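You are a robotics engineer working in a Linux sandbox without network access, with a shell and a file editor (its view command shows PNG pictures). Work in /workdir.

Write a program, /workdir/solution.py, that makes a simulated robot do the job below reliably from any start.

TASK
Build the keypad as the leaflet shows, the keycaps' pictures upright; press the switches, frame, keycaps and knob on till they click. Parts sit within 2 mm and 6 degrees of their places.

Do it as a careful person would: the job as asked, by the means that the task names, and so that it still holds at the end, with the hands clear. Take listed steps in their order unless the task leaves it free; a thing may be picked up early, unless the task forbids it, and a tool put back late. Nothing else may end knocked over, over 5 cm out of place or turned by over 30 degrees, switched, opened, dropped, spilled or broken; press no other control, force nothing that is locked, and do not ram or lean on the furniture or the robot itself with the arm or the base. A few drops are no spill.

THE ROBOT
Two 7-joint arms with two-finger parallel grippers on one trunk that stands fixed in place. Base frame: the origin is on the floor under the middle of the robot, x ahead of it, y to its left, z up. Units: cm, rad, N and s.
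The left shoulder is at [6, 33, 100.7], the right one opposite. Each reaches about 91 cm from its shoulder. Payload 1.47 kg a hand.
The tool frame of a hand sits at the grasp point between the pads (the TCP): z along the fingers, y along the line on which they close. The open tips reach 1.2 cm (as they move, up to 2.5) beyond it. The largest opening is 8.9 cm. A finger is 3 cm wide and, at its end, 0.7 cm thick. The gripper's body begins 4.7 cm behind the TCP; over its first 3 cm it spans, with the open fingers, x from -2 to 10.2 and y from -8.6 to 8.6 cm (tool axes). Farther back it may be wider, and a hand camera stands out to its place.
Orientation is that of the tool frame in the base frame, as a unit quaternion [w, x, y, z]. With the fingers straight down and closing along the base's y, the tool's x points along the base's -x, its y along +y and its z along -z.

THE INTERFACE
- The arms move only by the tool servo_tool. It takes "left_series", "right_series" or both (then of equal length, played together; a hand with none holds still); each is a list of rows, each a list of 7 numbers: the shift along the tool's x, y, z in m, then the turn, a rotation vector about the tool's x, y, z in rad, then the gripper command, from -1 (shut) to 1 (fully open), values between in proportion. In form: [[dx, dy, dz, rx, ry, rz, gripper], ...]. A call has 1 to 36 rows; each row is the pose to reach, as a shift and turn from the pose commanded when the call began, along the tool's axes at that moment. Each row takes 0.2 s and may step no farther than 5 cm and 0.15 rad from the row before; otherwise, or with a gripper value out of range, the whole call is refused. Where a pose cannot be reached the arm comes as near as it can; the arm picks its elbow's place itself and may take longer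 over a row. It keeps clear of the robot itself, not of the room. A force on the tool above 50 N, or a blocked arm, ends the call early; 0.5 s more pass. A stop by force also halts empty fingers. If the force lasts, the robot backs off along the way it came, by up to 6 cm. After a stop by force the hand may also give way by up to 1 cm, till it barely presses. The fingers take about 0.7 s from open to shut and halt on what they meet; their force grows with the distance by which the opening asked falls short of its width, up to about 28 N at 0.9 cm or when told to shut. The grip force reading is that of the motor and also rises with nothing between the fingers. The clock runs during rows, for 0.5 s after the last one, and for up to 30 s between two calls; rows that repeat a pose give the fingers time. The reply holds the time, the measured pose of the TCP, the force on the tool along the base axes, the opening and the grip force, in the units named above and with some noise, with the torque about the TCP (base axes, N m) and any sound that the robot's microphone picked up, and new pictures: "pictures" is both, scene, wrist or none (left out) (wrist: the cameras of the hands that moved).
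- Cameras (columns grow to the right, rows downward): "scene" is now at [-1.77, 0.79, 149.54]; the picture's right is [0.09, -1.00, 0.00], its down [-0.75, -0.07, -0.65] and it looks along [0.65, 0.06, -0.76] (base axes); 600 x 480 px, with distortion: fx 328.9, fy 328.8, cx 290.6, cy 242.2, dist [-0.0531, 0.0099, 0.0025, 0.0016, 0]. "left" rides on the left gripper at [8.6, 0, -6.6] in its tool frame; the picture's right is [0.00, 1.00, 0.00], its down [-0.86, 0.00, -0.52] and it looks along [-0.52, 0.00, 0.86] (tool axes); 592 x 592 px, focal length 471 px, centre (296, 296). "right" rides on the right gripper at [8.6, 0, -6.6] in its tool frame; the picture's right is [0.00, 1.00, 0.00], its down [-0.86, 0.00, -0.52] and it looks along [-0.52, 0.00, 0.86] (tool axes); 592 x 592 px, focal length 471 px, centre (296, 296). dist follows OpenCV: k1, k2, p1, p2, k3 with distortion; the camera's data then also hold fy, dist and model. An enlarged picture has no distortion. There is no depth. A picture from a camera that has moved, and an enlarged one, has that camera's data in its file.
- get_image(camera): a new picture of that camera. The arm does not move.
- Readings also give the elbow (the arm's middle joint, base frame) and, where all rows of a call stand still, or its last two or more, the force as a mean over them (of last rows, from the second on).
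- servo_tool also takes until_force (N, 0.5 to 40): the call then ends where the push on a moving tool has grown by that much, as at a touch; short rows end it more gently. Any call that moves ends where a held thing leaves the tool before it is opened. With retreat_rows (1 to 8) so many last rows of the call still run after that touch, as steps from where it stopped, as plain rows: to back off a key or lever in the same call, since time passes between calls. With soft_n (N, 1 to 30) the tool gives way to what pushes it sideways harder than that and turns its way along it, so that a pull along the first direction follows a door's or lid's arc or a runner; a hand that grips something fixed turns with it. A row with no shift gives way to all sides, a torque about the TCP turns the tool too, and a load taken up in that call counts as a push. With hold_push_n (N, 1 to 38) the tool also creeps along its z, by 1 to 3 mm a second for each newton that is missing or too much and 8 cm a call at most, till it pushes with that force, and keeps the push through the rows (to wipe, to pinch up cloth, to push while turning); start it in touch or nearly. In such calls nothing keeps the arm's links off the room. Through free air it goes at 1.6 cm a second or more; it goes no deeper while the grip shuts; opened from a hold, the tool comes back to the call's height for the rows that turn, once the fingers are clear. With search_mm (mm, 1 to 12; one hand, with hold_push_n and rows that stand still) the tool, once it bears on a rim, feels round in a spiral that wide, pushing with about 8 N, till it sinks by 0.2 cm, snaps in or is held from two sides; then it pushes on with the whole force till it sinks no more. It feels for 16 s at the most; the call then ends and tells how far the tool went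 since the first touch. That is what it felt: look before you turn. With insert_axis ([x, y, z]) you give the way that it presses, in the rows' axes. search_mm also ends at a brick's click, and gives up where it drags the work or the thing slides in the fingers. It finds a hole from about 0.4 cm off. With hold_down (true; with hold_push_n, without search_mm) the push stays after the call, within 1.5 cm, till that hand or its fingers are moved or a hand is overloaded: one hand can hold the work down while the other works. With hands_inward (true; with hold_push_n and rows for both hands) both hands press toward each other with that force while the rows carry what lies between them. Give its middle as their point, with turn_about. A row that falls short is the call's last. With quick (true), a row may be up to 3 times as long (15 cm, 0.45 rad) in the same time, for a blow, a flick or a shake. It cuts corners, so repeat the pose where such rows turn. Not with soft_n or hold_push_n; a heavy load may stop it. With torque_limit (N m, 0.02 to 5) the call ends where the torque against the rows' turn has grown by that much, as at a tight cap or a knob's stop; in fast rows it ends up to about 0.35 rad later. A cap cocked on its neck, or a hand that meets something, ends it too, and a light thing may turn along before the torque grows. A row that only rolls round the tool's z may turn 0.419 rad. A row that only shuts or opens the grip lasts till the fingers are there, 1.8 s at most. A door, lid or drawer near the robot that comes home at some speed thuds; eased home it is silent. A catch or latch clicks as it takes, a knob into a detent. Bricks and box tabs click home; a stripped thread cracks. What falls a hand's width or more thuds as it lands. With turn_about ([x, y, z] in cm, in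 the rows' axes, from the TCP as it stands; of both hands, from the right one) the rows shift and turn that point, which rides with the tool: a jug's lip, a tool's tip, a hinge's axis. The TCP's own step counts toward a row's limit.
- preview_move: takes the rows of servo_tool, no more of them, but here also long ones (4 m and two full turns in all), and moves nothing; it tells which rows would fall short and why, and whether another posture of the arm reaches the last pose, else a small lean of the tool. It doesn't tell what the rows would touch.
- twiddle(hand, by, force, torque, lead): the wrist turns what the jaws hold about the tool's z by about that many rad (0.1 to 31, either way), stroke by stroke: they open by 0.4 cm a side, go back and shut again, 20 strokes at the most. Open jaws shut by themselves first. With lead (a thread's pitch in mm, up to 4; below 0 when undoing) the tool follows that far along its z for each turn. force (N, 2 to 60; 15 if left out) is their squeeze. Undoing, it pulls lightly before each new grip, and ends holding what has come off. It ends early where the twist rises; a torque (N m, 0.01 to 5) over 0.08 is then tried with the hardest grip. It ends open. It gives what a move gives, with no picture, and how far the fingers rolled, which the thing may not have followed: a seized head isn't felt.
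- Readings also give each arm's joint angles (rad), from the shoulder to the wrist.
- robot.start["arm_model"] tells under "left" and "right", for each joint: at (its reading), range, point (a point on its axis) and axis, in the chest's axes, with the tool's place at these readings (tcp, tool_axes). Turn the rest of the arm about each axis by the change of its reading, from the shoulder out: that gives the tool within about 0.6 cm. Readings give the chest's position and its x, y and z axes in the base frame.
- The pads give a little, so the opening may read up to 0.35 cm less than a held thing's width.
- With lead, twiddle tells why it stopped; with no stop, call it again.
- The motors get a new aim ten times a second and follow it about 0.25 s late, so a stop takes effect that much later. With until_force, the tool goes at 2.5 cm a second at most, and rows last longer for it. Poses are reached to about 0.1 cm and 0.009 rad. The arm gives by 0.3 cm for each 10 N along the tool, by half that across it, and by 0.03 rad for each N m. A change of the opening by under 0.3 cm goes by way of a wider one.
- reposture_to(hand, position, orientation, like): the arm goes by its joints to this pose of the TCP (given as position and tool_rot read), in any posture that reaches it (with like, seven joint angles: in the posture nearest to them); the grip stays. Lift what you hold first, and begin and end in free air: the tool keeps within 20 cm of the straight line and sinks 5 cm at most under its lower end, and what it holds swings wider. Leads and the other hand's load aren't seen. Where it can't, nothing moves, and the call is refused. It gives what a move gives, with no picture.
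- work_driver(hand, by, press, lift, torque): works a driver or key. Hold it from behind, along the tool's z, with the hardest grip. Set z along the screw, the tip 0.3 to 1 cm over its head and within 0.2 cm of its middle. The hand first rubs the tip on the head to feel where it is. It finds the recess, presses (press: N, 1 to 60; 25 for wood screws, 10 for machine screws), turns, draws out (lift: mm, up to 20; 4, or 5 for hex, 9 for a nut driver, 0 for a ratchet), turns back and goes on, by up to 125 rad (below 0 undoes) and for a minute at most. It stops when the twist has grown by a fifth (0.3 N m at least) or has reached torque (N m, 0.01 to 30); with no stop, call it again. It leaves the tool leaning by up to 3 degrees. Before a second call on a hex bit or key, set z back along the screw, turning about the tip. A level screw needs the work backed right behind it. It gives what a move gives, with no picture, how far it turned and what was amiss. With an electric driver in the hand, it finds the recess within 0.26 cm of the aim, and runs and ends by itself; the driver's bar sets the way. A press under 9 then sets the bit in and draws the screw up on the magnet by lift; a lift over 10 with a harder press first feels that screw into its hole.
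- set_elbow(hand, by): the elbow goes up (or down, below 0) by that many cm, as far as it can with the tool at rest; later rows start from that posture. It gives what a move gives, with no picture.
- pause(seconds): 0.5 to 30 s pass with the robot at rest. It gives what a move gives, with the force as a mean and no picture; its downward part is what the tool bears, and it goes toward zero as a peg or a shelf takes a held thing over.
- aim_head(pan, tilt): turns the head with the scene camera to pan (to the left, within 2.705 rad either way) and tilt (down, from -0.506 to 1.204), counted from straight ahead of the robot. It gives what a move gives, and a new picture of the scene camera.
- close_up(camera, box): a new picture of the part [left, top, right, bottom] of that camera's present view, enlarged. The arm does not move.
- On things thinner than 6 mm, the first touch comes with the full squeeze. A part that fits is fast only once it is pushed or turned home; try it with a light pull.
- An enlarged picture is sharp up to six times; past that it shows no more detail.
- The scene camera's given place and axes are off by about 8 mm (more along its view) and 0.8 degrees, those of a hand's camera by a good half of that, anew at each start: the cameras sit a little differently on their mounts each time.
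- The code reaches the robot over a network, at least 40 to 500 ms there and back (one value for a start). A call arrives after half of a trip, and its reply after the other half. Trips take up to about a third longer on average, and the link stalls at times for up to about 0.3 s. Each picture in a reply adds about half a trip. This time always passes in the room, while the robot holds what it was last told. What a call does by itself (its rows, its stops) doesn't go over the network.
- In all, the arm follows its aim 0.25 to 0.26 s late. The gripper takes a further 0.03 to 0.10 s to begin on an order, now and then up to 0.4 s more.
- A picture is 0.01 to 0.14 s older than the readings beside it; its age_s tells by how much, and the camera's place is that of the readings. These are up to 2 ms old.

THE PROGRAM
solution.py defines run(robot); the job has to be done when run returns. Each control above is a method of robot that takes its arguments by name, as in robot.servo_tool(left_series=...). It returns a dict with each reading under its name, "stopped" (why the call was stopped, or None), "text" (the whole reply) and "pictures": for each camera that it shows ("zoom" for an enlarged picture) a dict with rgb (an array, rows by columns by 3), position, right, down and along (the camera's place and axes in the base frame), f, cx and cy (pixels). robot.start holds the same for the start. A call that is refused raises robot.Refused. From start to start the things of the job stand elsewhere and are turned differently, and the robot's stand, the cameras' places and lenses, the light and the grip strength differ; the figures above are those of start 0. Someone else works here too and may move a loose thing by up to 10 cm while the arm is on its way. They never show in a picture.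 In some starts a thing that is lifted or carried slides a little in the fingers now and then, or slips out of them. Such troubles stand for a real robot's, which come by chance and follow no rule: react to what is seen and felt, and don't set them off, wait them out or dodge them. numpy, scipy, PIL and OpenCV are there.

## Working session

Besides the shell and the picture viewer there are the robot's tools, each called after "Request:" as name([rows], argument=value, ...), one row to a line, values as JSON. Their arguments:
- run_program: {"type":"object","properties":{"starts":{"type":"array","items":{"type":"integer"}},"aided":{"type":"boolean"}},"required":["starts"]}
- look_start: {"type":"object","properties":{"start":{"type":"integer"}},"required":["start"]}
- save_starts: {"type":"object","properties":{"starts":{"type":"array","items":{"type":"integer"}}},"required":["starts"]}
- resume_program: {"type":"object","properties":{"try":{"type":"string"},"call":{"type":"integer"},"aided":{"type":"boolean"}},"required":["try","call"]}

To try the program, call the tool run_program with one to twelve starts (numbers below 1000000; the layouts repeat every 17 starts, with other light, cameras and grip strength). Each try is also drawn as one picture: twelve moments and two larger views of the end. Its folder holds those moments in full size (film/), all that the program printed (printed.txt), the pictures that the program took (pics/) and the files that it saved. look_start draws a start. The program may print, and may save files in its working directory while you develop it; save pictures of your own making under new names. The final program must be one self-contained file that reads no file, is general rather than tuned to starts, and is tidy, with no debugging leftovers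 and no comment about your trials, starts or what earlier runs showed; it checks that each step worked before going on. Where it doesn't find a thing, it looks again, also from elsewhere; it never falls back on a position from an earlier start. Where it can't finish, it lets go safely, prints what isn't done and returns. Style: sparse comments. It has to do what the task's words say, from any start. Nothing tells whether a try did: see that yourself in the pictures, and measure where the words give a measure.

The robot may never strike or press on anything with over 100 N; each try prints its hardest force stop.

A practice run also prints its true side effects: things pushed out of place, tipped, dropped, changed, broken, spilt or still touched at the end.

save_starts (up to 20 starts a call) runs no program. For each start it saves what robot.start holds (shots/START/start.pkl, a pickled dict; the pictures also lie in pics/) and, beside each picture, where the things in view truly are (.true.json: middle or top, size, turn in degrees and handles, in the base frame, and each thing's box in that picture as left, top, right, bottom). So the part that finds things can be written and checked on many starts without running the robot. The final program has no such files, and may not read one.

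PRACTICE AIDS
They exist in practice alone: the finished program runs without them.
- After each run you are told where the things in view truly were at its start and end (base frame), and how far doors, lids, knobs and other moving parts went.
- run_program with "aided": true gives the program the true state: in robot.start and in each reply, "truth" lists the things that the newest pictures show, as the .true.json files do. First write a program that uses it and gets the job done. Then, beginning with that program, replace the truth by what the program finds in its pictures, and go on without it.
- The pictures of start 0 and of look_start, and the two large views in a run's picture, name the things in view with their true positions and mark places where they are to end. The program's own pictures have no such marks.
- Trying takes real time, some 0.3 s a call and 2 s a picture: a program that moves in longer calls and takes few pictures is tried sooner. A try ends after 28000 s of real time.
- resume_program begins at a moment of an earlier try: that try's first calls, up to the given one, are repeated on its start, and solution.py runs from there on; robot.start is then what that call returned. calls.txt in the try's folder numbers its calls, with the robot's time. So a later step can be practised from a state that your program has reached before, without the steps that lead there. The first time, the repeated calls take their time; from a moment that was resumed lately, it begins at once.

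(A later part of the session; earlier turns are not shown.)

```bash
cd /workdir; cat b.sh; wc -l src/*; cat src/f_job.py
```

```text
# usage: sh b.sh [RESUME path or None] [STOP_AT] [STRICT]
cd /workdir; cat src/a_geom.py src/b_shapes0.py src/b_shapes1.py src/c_vision.py src/d_hand.py src/e_parts.py src/e_find.py src/f_grasp.py src/f_job.py src/x_dev.py > solution.py
echo "RESUME=${1:-None}; STOP_AT=${2:-99}; STRICT=${3:-False}" >> solution.py; python3 -m py_compile solution.py
    67 src/a_geom.py
    80 src/b_shapes0.py
    81 src/b_shapes1.py
    47 src/base0.py
   229 src/c_vision.py
   260 src/d_hand.py
   194 src/e_find.py
   105 src/e_parts.py
    68 src/f_grasp.py
   609 src/f_job.py
   507 src/f_job_old.txt
    94 src/x_dev.py
    28 src/x_exp.py
    20 src/x_rec.py
  2389 total
# ---------------------------------------------------------------- the job

CRUISE = TABLE + 11
SAFE, POSSIBLE = 10, 40
# Sockets along a part, and the parts that would catch in them if they passed right underneath.
MATES = {"board": ([SHAFT], ["knob"]), "plate": (KEYS, ["switch"]), "switch": ([0], list(ICONS))}
# Where a part that is laid in is felt, and how the fingers are turned there.
FEELS = {"pad": ((-4.3, 4.3), 0), "board": ((-4.3, 2.3), 0), "plate": ((-5.5, 3.2), np.pi / 2)}


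class Job:
    """The hand at work holds the load at the pose held, in its tool frame. The case takes on each fitted part."""

    def __init__(self, robot):
        self.mishaps = (Trouble, robot.Refused)
        self.hands = [Hand(robot, "left"), Hand(robot, "right")]
        self.parts = make_parts()
        self.case, self.loose = self.parts[0], self.parts[1:]
        self.bench = self.area = self.on_table = self.inside = self.site = self.load = self.held = None
        self.hand = right = self.hands[1]
        ahead = 68 * heading(robot.start["head pan, tilt"][0])
        self.hub = right.shoulder + heading(right.bearing(ahead)) * min(54, norm((ahead - right.shoulder)[:2]))
        self.hub[2] = TABLE + 28

    # ------------------------------------------------------------ moving about

    def park(self):
        hand = self.hand
        if not hand.parked:
            hand.opening = 2.0
            self.fly(self.inward(raised(hand.aim, max(0, TABLE + 20 - hand.aim[2, 3]))))
            hand.unfold(hand.rest)
            hand.parked = True

    def use(self, hand):
        """Makes this the working hand; the other one waits aside."""
        if hand is not self.hand:
            self.park()
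            self.hand = hand
        if hand.parked:
            hand.parked = False
            hand.unfold(hand.within_reach(tool_pose(self.hub - 6 * UP, hand.bearing(self.hub) + 0.6 * hand.side), 8))
        if not hand.calibrated:
            self.set_camera()

    def inward(self, T):
        """A pose near T at which the hand can turn without leaving the area that is known to be open."""
        for _ in range(12):
            if self.inside is None or self.inside(T[:3, 3]) > 4:
                break
            way = (self.hub - T[:3, 3]) * (1, 1, 0)
            T = shift(*way / max(1, norm(way))) @ T
        return self.hand.within_reach(T, 1.5)

    def fly(self, T):
        """Takes the empty hand to T over everything."""
        hand = self.hand
        start, end = (raised(P, max(0, CRUISE - P[2, 3])) for P in (hand.aim, T))
        hand.pass_by(hand.within_reach(start, 0.5), self.inward(start))
        hand.travel(self.inward(end))
        hand.pass_by(hand.within_reach(end, min(0.5, hand.slack(T))), T)

    def headroom(self, T):
        """By how much the load and the fingers clear everything with the tool at T, less a margin."""
        things = np.vstack([apply(p.at, p.form.shape.points[::2]) for p in self.known(self.load)])
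        fingers = mirrored([(-1.5, 2, 2.5), (1.5, 2, 2.5), (-2, 2, -1), (-2, 4, -4.7)])
        points = apply(T, np.vstack([apply(self.held, self.load.form.shape.points[::9]), fingers]))
        near = norm(things[:, None, :2] - points[:, :2], 2) < 3.5
        ground = RACK if self.case.at is not None else TABLE + self.case.size[2] + 0.3
        return min(points[:, 2].min() - ground, (points[:, 2] - things[:, 2:])[near].min(initial=np.inf)) - 0.6

    def mate_gap(self, poses):
        """How near the load's sockets come to their mates on this way, seen from above."""
        xs, names = MATES.get(self.load.name, ([0], []))
        mates = np.reshape([p.at[:2, 3] for p in self.known() if p.name in names], (-1, 2))
        way = np.array([apply(P @ self.held, [(x, 0, 0) for x in xs])[:, :2] for P in poses])
        way = np.vstack([way] + [way[:-1] * s + way[1:] * (1 - s) for s in np.arange(1, 8) / 8])
        return norm(way[:, :, None] - mates, 3).min(initial=0.9)

    def steer(self, poses):
        """Bends a way round the load's mates, and lifts it just over what lies there."""
        k = np.arange(len(poses))
        phase, (dx, dy) = np.pi * k / k[-1], (poses[-1] - poses[0])[:2, 3]
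        aside, ways = heading(np.arctan2(dx, -dy)) * min(4, 0.4 * k[-1]), []
        for a, b in itertools.product(np.linspace(-1, 1, 9), np.linspace(-0.4, 0.4, 5)):
            way = [shift(*aside * d) @ P for P, d in zip(poses, a * np.sin(phase) + b * np.sin(2 * phase))]
            ways.append((abs(a) + abs(b) - 20 * self.mate_gap(way) - 20 * min(0.5, *map(self.hand.slack, way)), way))
        poses = min(ways, key=lambda w: w[0])[1]
        floors = np.array([P[2, 3] - min(0, self.headroom(P)) for P in poses])
        poses = [raised(P, z - P[2, 3]) for P, z in zip(poses, (floors - 1.2 * np.abs(k[:, None] - k)).max(1))]
        return glide(self.hand.aim, poses[0], 1.5) + poses[1:]

    def carry(self, T):
        """Takes the load to T, low over the table."""
        hand = self.hand
        hand.go(raised(hand.aim, max(0.5, -self.headroom(hand.aim))), step=1.0)
        for stop in (self.inward(hand.aim), self.inward(T), T):
            if apart(raised(stop, (hand.aim - stop)[2, 3]), hand.aim) > 0.3:
                hand.travel(raised(stop, -self.headroom(stop)), 2.5, self.steer)
        hand.go(T, step=1.0)

    # ------------------------------------------------------------ finding the parts

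    def known(self, but=None):
        return [p for p in [self.case] + self.loose if p.at is not None and p is not but]

    def missing(self):
        """One small part of each kind that is still to be found."""
        return list({p.name: p for p in self.loose[::-1] if p.at is None and not p.long}.values())

    def outlines(self, but=None, margin=0.0):
        return [p.corners(p.at, margin) for p in self.known(but)]

    def mark_area(self):
        """The table is sure to be there between the parts, and the air to be free between them and the robot."""
        self.area = np.vstack(self.outlines() + ([] if self.area is None else [self.area]))
        self.on_table = self.bench.depth(self.area)
        self.inside = self.bench.depth(np.vstack([self.area, self.hub] + [h.shoulder for h in self.hands]))

    def look_from(self, T, points=None):
        self.hand.opening = 8.9
        self.fly(T)
        return self.hand.look(points)

    def look_round(self, place, count):
        yaws = self.hand.bearing(place) + self.hand.side * (0.2 + 2 * np.pi * np.arange(count) / (count + 0.4))
        return [self.look_from(tool_pose(place, yaw)) for yaw in yaws]

    def spot_long(self, part, views, levels):
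        """Searches the views for a long part, away from those that are known."""
        best = 0.5
        for view in views:
            for z in levels:
                T, score = find(part, view, np.r_[view.tool[:2, 3] - 14 * view.tool[:2, 0], z], 32)
                if (score > best and norm(T[:2, 3]) > 44
                        and all(norm((T - p.at)[:2, 3]) > 2.5 for p in self.known(part) if p.long)):
                    best, part.at = score, T if part.last is None else part.nearest(T, yaw_of(part.last))
            if best > 0.8:
                break

    def spot_small(self, views, thorough=False):
        """Takes a close look at everything small in the views that is not yet known."""
        marks = sorted(((score, k, place) for k, view in enumerate(views)
                        for place, score in standouts(view, self.outlines(margin=0.8), thorough)), key=lambda m: -m[0])
        places = []
        for _, k, place in marks:
            reachable = min(norm((place - h.shoulder)[:2]) for h in self.hands) < 89
            likely = norm(place[:2]) > 44 and norm(place - self.case.at[:3, 3]) < 50
            if reachable and (likely or thorough) and all(norm(place - other) > 1.8 for _, other in places):
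                places.append((k, place))
        for batch in (places[:13], places[13:24]):
            doubts = []
            for k, place in sorted(batch, key=lambda m: -m[0]):
                if self.missing():
                    view = self.look_from(views[k].tool, surroundings(place))
                    part, form, T, score = recognise(self.missing(), [view], place)
                    if score > 0.75 and not form.tilt:
                        self.note(part, form, T)
                    elif score > 0.35:
                        doubts.append((score, T[:3, 3]))
            for _, place in sorted(doubts, key=lambda d: -d[0])[:5]:
                if self.missing() and self.vacant(place):
                    self.examine(place)

    def vacant(self, place):
        return all(norm((place - p.at[:3, 3])[:2]) > 1.2 for p in self.known())

    def note(self, part, form, T):
        if self.vacant(T[:3, 3]):
            part.at, part.form = T, form

    def examine(self, place):
        """Looks at a small thing from three sides, to tell what it is and how it lies."""
        place, views = np.r_[place[:2], TABLE], []
        for yaw in self.hand.bearing(place) + self.hand.side * np.array([0, 1.7, -1.7]):
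            T = self.inward(tool_pose(place + 9 * UP - 3 * heading(yaw), yaw))
            dx, dy, _ = place - T[:3, 3]
            views.append(self.look_from(tool_pose(T[:3, 3], np.arctan2(dy, dx)), surroundings(place)))
        part, form, T, score = recognise(self.missing(), views, place)
        if score > 0.55:
            self.note(part, form, T)

    def locate(self, part):
        """Looks for a part from several places, first around where it should be."""
        alike = [p.at[:3, 3] for p in self.known(self.case) if p.long == part.long]
        near = np.mean(alike + [self.hub], 0) if part.last is None else part.last[:3, 3]
        for k, place in enumerate([near, self.hub] + [self.hub + 16 * heading(a) for a in np.arange(4) * np.pi / 2]):
            self.use(min(self.workers(), key=lambda h: norm(place - h.shoulder)))
            T = self.inward(self.hand.within_reach(tool_pose((*place[:2], TABLE + 24), 0), 4))
            views = self.look_round(T[:3, 3], 8 if k == 1 else 5)
            if part.long:
                self.spot_long(part, views, (TABLE,) if part is self.case else (RACK, TABLE))
            else:
                self.spot_small(views, k > 1)
            if part.at is not None:
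                return self.mark_area()
        raise Stuck(f"the {part.name} is not found")

    def set_camera(self):
        """Finds how the hand's camera sits, from views all round the case."""
        hand, case, views = self.hand, self.case, []
        for k in range(6):
            place = apply(case.at, (3.0 * (k % 3 - 1), 0, 16 if k % 2 else 10))
            views.append(self.look_from(hand.within_reach(tool_pose(place, hand.bearing(place) + hand.side * (0.3 + k)), 1.5)))
        case.lose()
        hand.mount = MOUNT
        case.at = calibrate(hand, case.shape, case.last, views)
        hand.calibrated = True
        return views

    def face_case(self, views):
        """Turns the case's frame so that the brass strip is at its front."""
        if sum(strip_evidence(view, self.case.at) for view in views) < 0:
            self.case.at = self.case.at @ flat(0, 0, 0, np.pi)

    def survey(self):
        left, right = self.hands
        left.unfold(left.rest)
        left.parked = True
        right.unfold(tool_pose(self.hub, right.bearing(self.hub) - 0.2))
        for offset in (0, 4, 12, -12):
            views = self.look_round(self.hub + offset * heading(right.bearing(self.hub) + np.pi / 2), 8)
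            self.spot_long(self.case, views, (TABLE,))
            if self.case.at is not None:
                try:
                    close = self.set_camera()
                    break
                except self.mishaps as trouble:
                    print(trouble)
        else:
            raise Stuck("the case is not found")
        self.face_case(views + close)
        self.bench = Bench(self.hub, views + close)
        for part in self.loose:
            if part.long:
                self.spot_long(part, views[::-1], (RACK,))
        self.mark_area()
        self.spot_small(views)
        self.mark_area()

    def see_keypad(self, view, others=()):
        """Brings the keypad's pose up to date."""
        case = self.case
        T, agree = fit(case.shape, case.at, [view], others=others)
        if agree < (0.35 if apart(T, case.at) < 0.25 else 0.55):
            T, agree = fit_widely(case.shape, case.at, view, others=others)
            if agree < 0.55:
                case.lose()
                raise Trouble("the keypad is not where it was")
        case.at = T

    def keypad_view(self, side):
        place = apply(self.case.at, (0, 0, 11))
        return self.look_from(self.hand.within_reach(tool_pose(place, yaw_of(self.case.at) + side * np.pi / 2), 1))

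    # ------------------------------------------------------------ taking and putting down

    def workers(self):
        return [h for h in self.hands if h.calibrated]

    def room_round(self, part):
        """A function that tells how far points are from other things; on the rack the parts lie well apart."""
        return self.bench.room(self.outlines(part)) if part.at[2, 3] < TABLE + 1 else lambda P: np.full(len(P), 9)

    def cost(self, hand, T, grasp, room):
        """How awkward it is to have the tool at T for this grasp."""
        slack = min(hand.slack(T), hand.slack(raised(T, 3)))
        clear = room(apply(T, grasp.footprint)).min()
        beyond = -self.inside(apply(T, grasp.body)).min()
        bumps = (self.case.shape.distance(apply(inv(self.case.at) @ T, grasp.back)).min() < 0.4
                 or apply(T, grasp.corners)[:, 2].min() < TABLE + 0.33)
        return (POSSIBLE * (slack < 0.6) + SAFE * ((clear < 0.3) + 2 * bumps + 2 * (beyond > 7.5))
                + 0.5 * max(0, 5 - slack) + 4 * max(0, 1.2 - clear) + 0.5 * max(0, beyond - 4)
                + 2 * hand.wound_up(T) + 0.4 * (hand is not self.hand))

    def plan_fitting(self, part):
        """The least cost, and with it the hand, the pose of the part (of those that look alike) and the grasp."""
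        room, plans = self.room_round(part), []
        turns = [0] if part.long else np.arange(0, 2 * np.pi - 0.01, part.period or np.pi / 6)
        for hand, turn, grasp in itertools.product(self.workers(), turns, fitting_grasps(part)):
< truncated lines 300-322 >
...t) - yaw_of(at))) > 0.3:
            raise Trouble(f"the {part.name} has moved")

    def take(self, part, cost, hand, at, grasp):
        if cost >= POSSIBLE:
            part.lose()
            raise Trouble(f"the {part.name} is out of reach")
        self.use(hand)
        hand.opening = grasp.width + GAP
        self.fly(hand.within_reach(raised(at @ grasp.tool, 6 if part.long else 4), 0.6))
        self.confirm(part, at)
        G = part.at @ grasp.tool
        hand.go(raised(G, 1.8), step=2)
        if apply(G, grasp.corners)[:, 2].min() < TABLE + 0.45 and part.release:
            # A sheet on the table is pinched lightly, with the fingertips on the table.
            hand.move(raised(G, 0.4), step=0.3, until_force=4)
            hand.move(raised(G, -0.4), step=0.15, until_force=2)
            hand.move(raised(hand.aim, -0.1))
            squeeze = 0.3
        else:
            if hand.move(G, step=0.3, until_force=4):
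                hand.settle(G, [(0, 0, 2.5)], 0.1, 0.06, 6)
            squeeze = 0.7 if part.release else 0.9 if grasp.square else grasp.width - 0.3
        if hand.tool[2, 3] > G[2, 3] + 0.2:
            part.lose()
            raise Trouble(f"the fingers met something beside the {part.name}")
        self.load, self.held = part, inv(hand.tool) @ part.at
        hand.open_to(grasp.width - squeeze, 4)
        if not max(hand.opening + 0.12, grasp.width - (0.4 if grasp.square else 1.2)) < hand.width < grasp.width + 0.3:
            self.release(grasp.width + GAP)
            part.lose()
            raise Trouble(f"the {part.name} is not gripped as it should be")
        # The fingers centre and square what they shut on.
        centred = inv(grasp.tool)
        self.held[:3, :3], self.held[1, 3] = centred[:3, :3], centred[1, 3]

    def release(self, width):
        hand, self.load = self.hand, None
        hand.open_to(width, 4)
        hand.move(raised(hand.aim, 0.6), step=0.3)
        hand.move(hand.within_reach(raised(hand.aim, 4), 0.5), step=1.5)

    def lower(self, G):
        """Brings the load over the tool's pose G and down till it touches; tells how far above G that is."""
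        hand = self.hand
        self.carry(raised(G, max(0.8, -self.headroom(G))))
        hand.move(raised(G, 0.7), step=0.5, until_force=4)
        if not hand.stopped:
            hand.move(raised(G, -0.5), step=0.15, until_force=2.5)
        return hand.tool[2, 3] - G[2, 3]

    def put(self, G):
        part = self.load
        if self.lower(G) > 0.65:
            for other in self.known(part):
                if not other.long:
                    other.lose()
            raise Trouble(f"the {part.name} cannot be set down there")
        part.at = G @ self.held
        self.release(self.hand.width + GAP)

    def free_place(self, grasp, turn):
        """The tool's pose that sets the load on bare table within easy reach, turned so far from the arm's line."""
        hand, part = self.hand, self.load
        room = self.bench.room(self.outlines(part) + [self.case.corners(self.site)])
        grid = self.grid(36)
        dx, dy, _ = (grid - hand.shoulder).T
        far, yaws = np.hypot(dx, dy), np.arctan2(dy, dx) + turn
        axis = np.linspace(-0.5, 0.5, 5)[:, None] * (part.size[0] - part.size[1])
        P = grid[:, None] + axis * np.c_[np.cos(yaws), np.sin(yaws), 0 * yaws][:, None]
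        cost = (0.04 * norm(grid - part.at[:3, 3], 1) + 2 * np.maximum(0, part.size[1] / 2 + 3.3 - room(P).min(1))
                + 2 * np.maximum(0, 1 - self.on_table(P).min(1))
                + np.maximum(0, far - 63 - 4 * grasp.lean) + np.maximum(0, 48 + 14 * grasp.lean - far))
        places = [(cost[k], flat(*grid[k], yaws[k]) @ grasp.tool) for k in cost.argsort()[:80]]
        G = min(places, key=lambda p: p[0] + self.cost(hand, p[1], grasp, room))[1]
        return raised(G, TABLE - apply(G @ self.held, part.form.shape.points)[:, 2].min())

    def grid(self, span):
        steps = np.arange(-span, span, 1.0)
        return np.array([(x, y, 0) for x in steps for y in steps]) + (*self.hub[:2], TABLE)

    def relocate(self, part):
        """Puts the part where it is easy to take."""
        plan = self.plan_moving(part, moving_grasps(part))
        self.take(part, *plan)
        T = part.at
        if part.name == "frame" and T[2, 3] > TABLE + 1:
            # The near part of the rack is empty by now.
            self.put(shift(*-11 * T[:3, 1] * np.sign(T[:3, 1] @ (T[:3, 3] - self.hand.shoulder))) @ T @ inv(self.held))
        else:
            self.put(self.free_place(plan[3], yaw_of(T) - self.hand.bearing(T[:3, 3])))
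        part.placed = True

    def stand_up(self, part):
        """Tips a fallen part by nearly a quarter turn, and looks how it has come to rest."""
        plan = self.plan_moving(part, righting_grasps(part))
        if plan[0] >= (POSSIBLE if part.placed else SAFE):
            return self.relocate(part)
        self.take(part, *plan)
        self.put(self.free_place(corner_grasp(0.8, np.pi, -1.05, part.grip[2]), 0))
        part.lose()
        self.examine(part.last[:3, 3])

    def recover(self):
        """Puts back what the hand still holds, and lets go."""
        hand, part = self.hand, self.load
        if part is not None:
            hand.open_to(hand.opening, 3)
            try:
                if hand.gripping:
                    self.lower(part.at @ inv(self.held))
            except self.mishaps:
                hand.open_to(hand.opening, 3)
                if hand.gripping:
                    hand.move(raised(hand.aim, -8), step=0.4, until_force=3)
            if not hand.gripping or apart(hand.tool @ self.held, part.at) > 1:
                part.lose()
        self.release(hand.opening if part is None else max(hand.width, hand.opening + 0.9) + GAP)

    # ------------------------------------------------------------ the case

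    def choose_site(self, case):
        """A place for the case that the hands reach well, facing the robot, with the fewest parts in the way."""
        hands = [h for h in self.hands
                 if any(h is min(self.hands, key=lambda g: norm(p.at[:3, 3] - g.shoulder)) for p in self.loose)]
        for hand in hands:
            if not hand.calibrated:
                self.use(hand)
        board = self.parts[2]
        for part in self.loose:
            if part.long:
                part.at = part.nearest(part.at, yaw_of(board.at))
        small = np.array([p.at[:3, 3] for p in self.loose if not p.long])
        room, grid = self.bench.room([p.corners(p.at) for p in self.loose if p.long]), self.grid(25)
        rim = np.array([(x, y, 0) for x in np.linspace(-7.6, 7.6, 9) for y in (-2.6, 0, 2.6)])
        front, sites = np.arctan2(self.hub[1], self.hub[0]) - np.pi / 2, []
        for turn in np.linspace(-1.5, 1.5, 13):
            R = flat(0, 0, 0, front + turn)
            P = grid[:, None] + apply(R, rim)
            far = np.array([norm((P[:, [4, 22]] - h.shoulder)[..., :2], 2) for h in hands])
            gap = case.gap(apply(inv(R), small - grid[:, None]))
            cost = (0.7 * abs(turn) + 3 * np.maximum(0, far.max((0, 2)) - 66) + 3 * np.maximum(0, 44 - far.min((0, 2)))
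                    + 6 * np.maximum(0, 2 - room(P).min(1)) + 4 * np.maximum(0, -1 - self.on_table(P).min(1))
                    + (3 * (gap < 2.6) + 0.4 * np.clip(4 - gap, 0, 1.4)).sum(1))
            sites.append((cost.min(), shift(*grid[cost.argmin()]) @ R))
        self.site = min(sites, key=lambda s: s[0])[1]

    def place_case(self, case):
        self.take(case, *self.plan_moving(case, moving_grasps(case)))
        self.put(self.site @ inv(self.held))
        views = [self.keypad_view(side) for side in (1, -1)]
        self.see_keypad(views[1])
        self.face_case(views)

    # ------------------------------------------------------------ fitting

    def sight(self):
        """Looks at the load and at the keypad in one picture, and brings both poses up to date."""
        hand, part, case = self.hand, self.load, self.case
        seat = shift(*part.seat)
        offsets = [(x, y, 6) for x in (0, -0.9, 0.9) for y in (-7, 7, -6, 6)] if part.long else [(0, 0, 3)]
        self.carry(max((case.at @ shift(*offset) @ seat @ inv(self.held) for offset in offsets),
                       key=lambda T: 9 * self.mate_gap([T]) + min(2, hand.slack(T)) - 0.01 * apart(T, hand.aim)))
        view, expected = hand.look(), hand.tool @ self.held
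        close = view if part.long else hand.look(np.vstack([part.corners(expected, 0.5), part.corners(case.at @ seat, 1.5)]))
        T, agree = fit(part.shape, expected, [close], part.freedoms, 0.25)
        if agree < 0.45 or norm((T - expected)[:3, 3]) > (0.2 if part.long else 0.13):
            raise Trouble(f"the {part.name} has slid in the fingers")
        self.see_keypad(view, [(part.shape, T)])
        if not part.long:
            case.at = fit(case.shape, case.at, [close], (TX, TY), 0.05, [(part.shape, T)])[0]
        self.held = inv(hand.tool) @ T

    def line_up(self):
        """Brings the load just over its seat; gives the tool's pose with the load at home, and points to steer by."""
        hand, part = self.hand, self.load
        home = self.case.at @ shift(*part.seat) @ inv(self.held)
        marks = apply(self.held, [(-6.4, 0, 0), (6.4, 0, 0)] if part.long else [(0, 0, 0)])
        if part.long:
            hand.travel(raised(home, 4), 2.5, self.steer)
        hand.go(raised(home, 3), raised(home, part.lip + 0.25), step=1.5)
        hand.settle(raised(home, part.lip + 0.25), marks, 0.04 if part.long else 0.025)
        return home, marks

    def feel(self, x, yaw, height, force=2.5, opening=0.0):
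        """Presses the fingertips on the keypad; tells by how much it is higher there than it should be."""
        hand = self.hand
        G = self.case.at @ tool_pose((x, 0, height + tip_length(opening)), yaw)
        G = min((G, G @ flat(0, 0, 0, np.pi)), key=lambda T: abs(hand.roll(T) - hand.joints[6]))
        if apart(hand.aim, G) > 1.5:
            hand.opening = opening
            hand.go(raised(hand.aim, max(0, TABLE + 8.5 - hand.aim[2, 3])))
            hand.travel(raised(G, TABLE + 8.5 - G[2, 3]))
        hand.go(raised(G, 1.5), step=2)
        hand.move(raised(G, 0.4), step=0.3, until_force=force)
        if not hand.stopped:
            hand.move(raised(G, -0.3 - 0.04 * force), step=0.08, until_force=force)
        return hand.tool[2, 3] - G[2, 3]

    def rub(self, x, size):
        """Drags what is under the fingertips toward the keypad's middle and to both sides."""
        start, R = self.hand.aim, self.case.at[:3, :3]
        steps = [(0, 0)] * 4 + [(0.5, 0), (1, 0), (1, 0.5), (1, 1), (1, 1), (1, 0), (1, -0.5), (1, -1), (1, -1), (1, 0)]
        self.hand.send([shift(*R @ (-np.sign(x) * a * size, b * size, 0)) @ start for a, b in steps], hold_push_n=2)

    def lay(self, part):
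        """Lets a thin part drop into the case from just above, and makes sure that it lies flat."""
        hand, (spots, yaw) = self.hand, FEELS[part.name]
        home, marks = self.line_up()
        G = raised(home, part.release - part.seat[2])
        if hand.move(G, step=0.3, until_force=3):
            hand.settle(G, marks, 0.03, 0.05)
        self.release(part.grip[2] + 0.7)
        part.lose()
        for x in spots:
            for size in (0.15, 0.25, 0.4, None):
                high = self.feel(x, yaw, part.seat[2] + part.face[0, 2])
                if abs(high) < 0.12:
                    break
                if high < 0 or size is None:
                    raise Trouble(f"the {part.name} does not lie flat in its place")
                self.rub(x, size)

    def press(self, part):
        """Presses the part on till it clicks."""
        hand, clicks = self.hand, self.hand.clicks
        home = self.line_up()[0]

        def outside():
            return hand.clicks == clicks and hand.tool[2, 3] > home[2, 3] + 0.55 * part.lip

        hand.move(raised(home, -1.2), step=0.1, until_force=part.force)
        if outside():
            hand.send([hand.aim] * 4, hold_push_n=part.force + 4, search_mm=3)
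        if outside():
            raise Trouble(f"the {part.name} does not go on")
        self.release(part.grip[2] + 0.9)
        if hand.clicks == clicks:
            yaw, opening = (0, 3.2) if part.long else (np.pi / 2, 0)
            high = self.feel(part.seat[0], yaw, part.seat[2] + part.size[2], 30, opening)
            if hand.clicks == clicks and abs(high) > 0.1:
                part.at = self.case.at @ shift(*part.seat + high * UP)
                raise Trouble(f"the {part.name} does not click")

    def install(self, part):
        plan = self.plan_fitting(part) if part.upright else None
        if plan is None or plan[0] >= (POSSIBLE if part.placed else SAFE):
            return self.stand_up(part) if part.form.tilt else self.relocate(part)
        self.take(part, *plan)
        self.sight()
        (self.lay if part.release else self.press)(part)
        self.loose.remove(part)
        self.case.take_on(part)

    def next_step(self):
        """The part to deal with next, and how."""
        for part in [self.case] + self.loose:
            if part.at is None:
                return part, self.locate
        if self.site is None:
            return self.case, self.choose_site
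        if apart(self.case.at, self.site) < 4:
            return self.loose[0], self.install
        for part in self.loose:
            if not part.long and self.case.gap(apply(inv(self.site), part.at[:3, 3])) < 2.4:
                return part, self.relocate
        return self.case, self.place_case

    def advance(self):
        part, step = self.next_step()
        part.tries += 1
        if part.tries > 16:
            raise Stuck(f"the {part.name} could not be fitted")
        try:
            step(part)
        except self.mishaps as trouble:
            print(trouble)
            self.recover()

    def inspect(self):
        """Reads the pictures on the finished keypad."""
        view = self.keypad_view(1)
        self.see_keypad(view)
        for part in self.parts:
            if part.name in ICONS:
                seat = self.case.at @ shift(*part.seat)
                icon, T, _ = read_icon(view, seat[:3, 3], 0.3)
                if icon != part.name or apart(T, seat) > 1.5:
                    raise Stuck(f"the {part.name} keycap does not show upright in its place")


def run(robot):
    job = Job(robot)
    try:
        job.survey()
        while job.loose:
            job.advance()
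        job.inspect()
        print("The keypad is built.")
    except (Stuck, *job.mishaps) as trouble:
        print(f"Not finished: {trouble}. Not fitted: {', '.join(part.name for part in job.loose) or 'nothing'}.")
    finally:
        try:
            job.recover()
            job.park()
        except job.mishaps as trouble:
            print(f"The hand is not parked: {trouble}")
```

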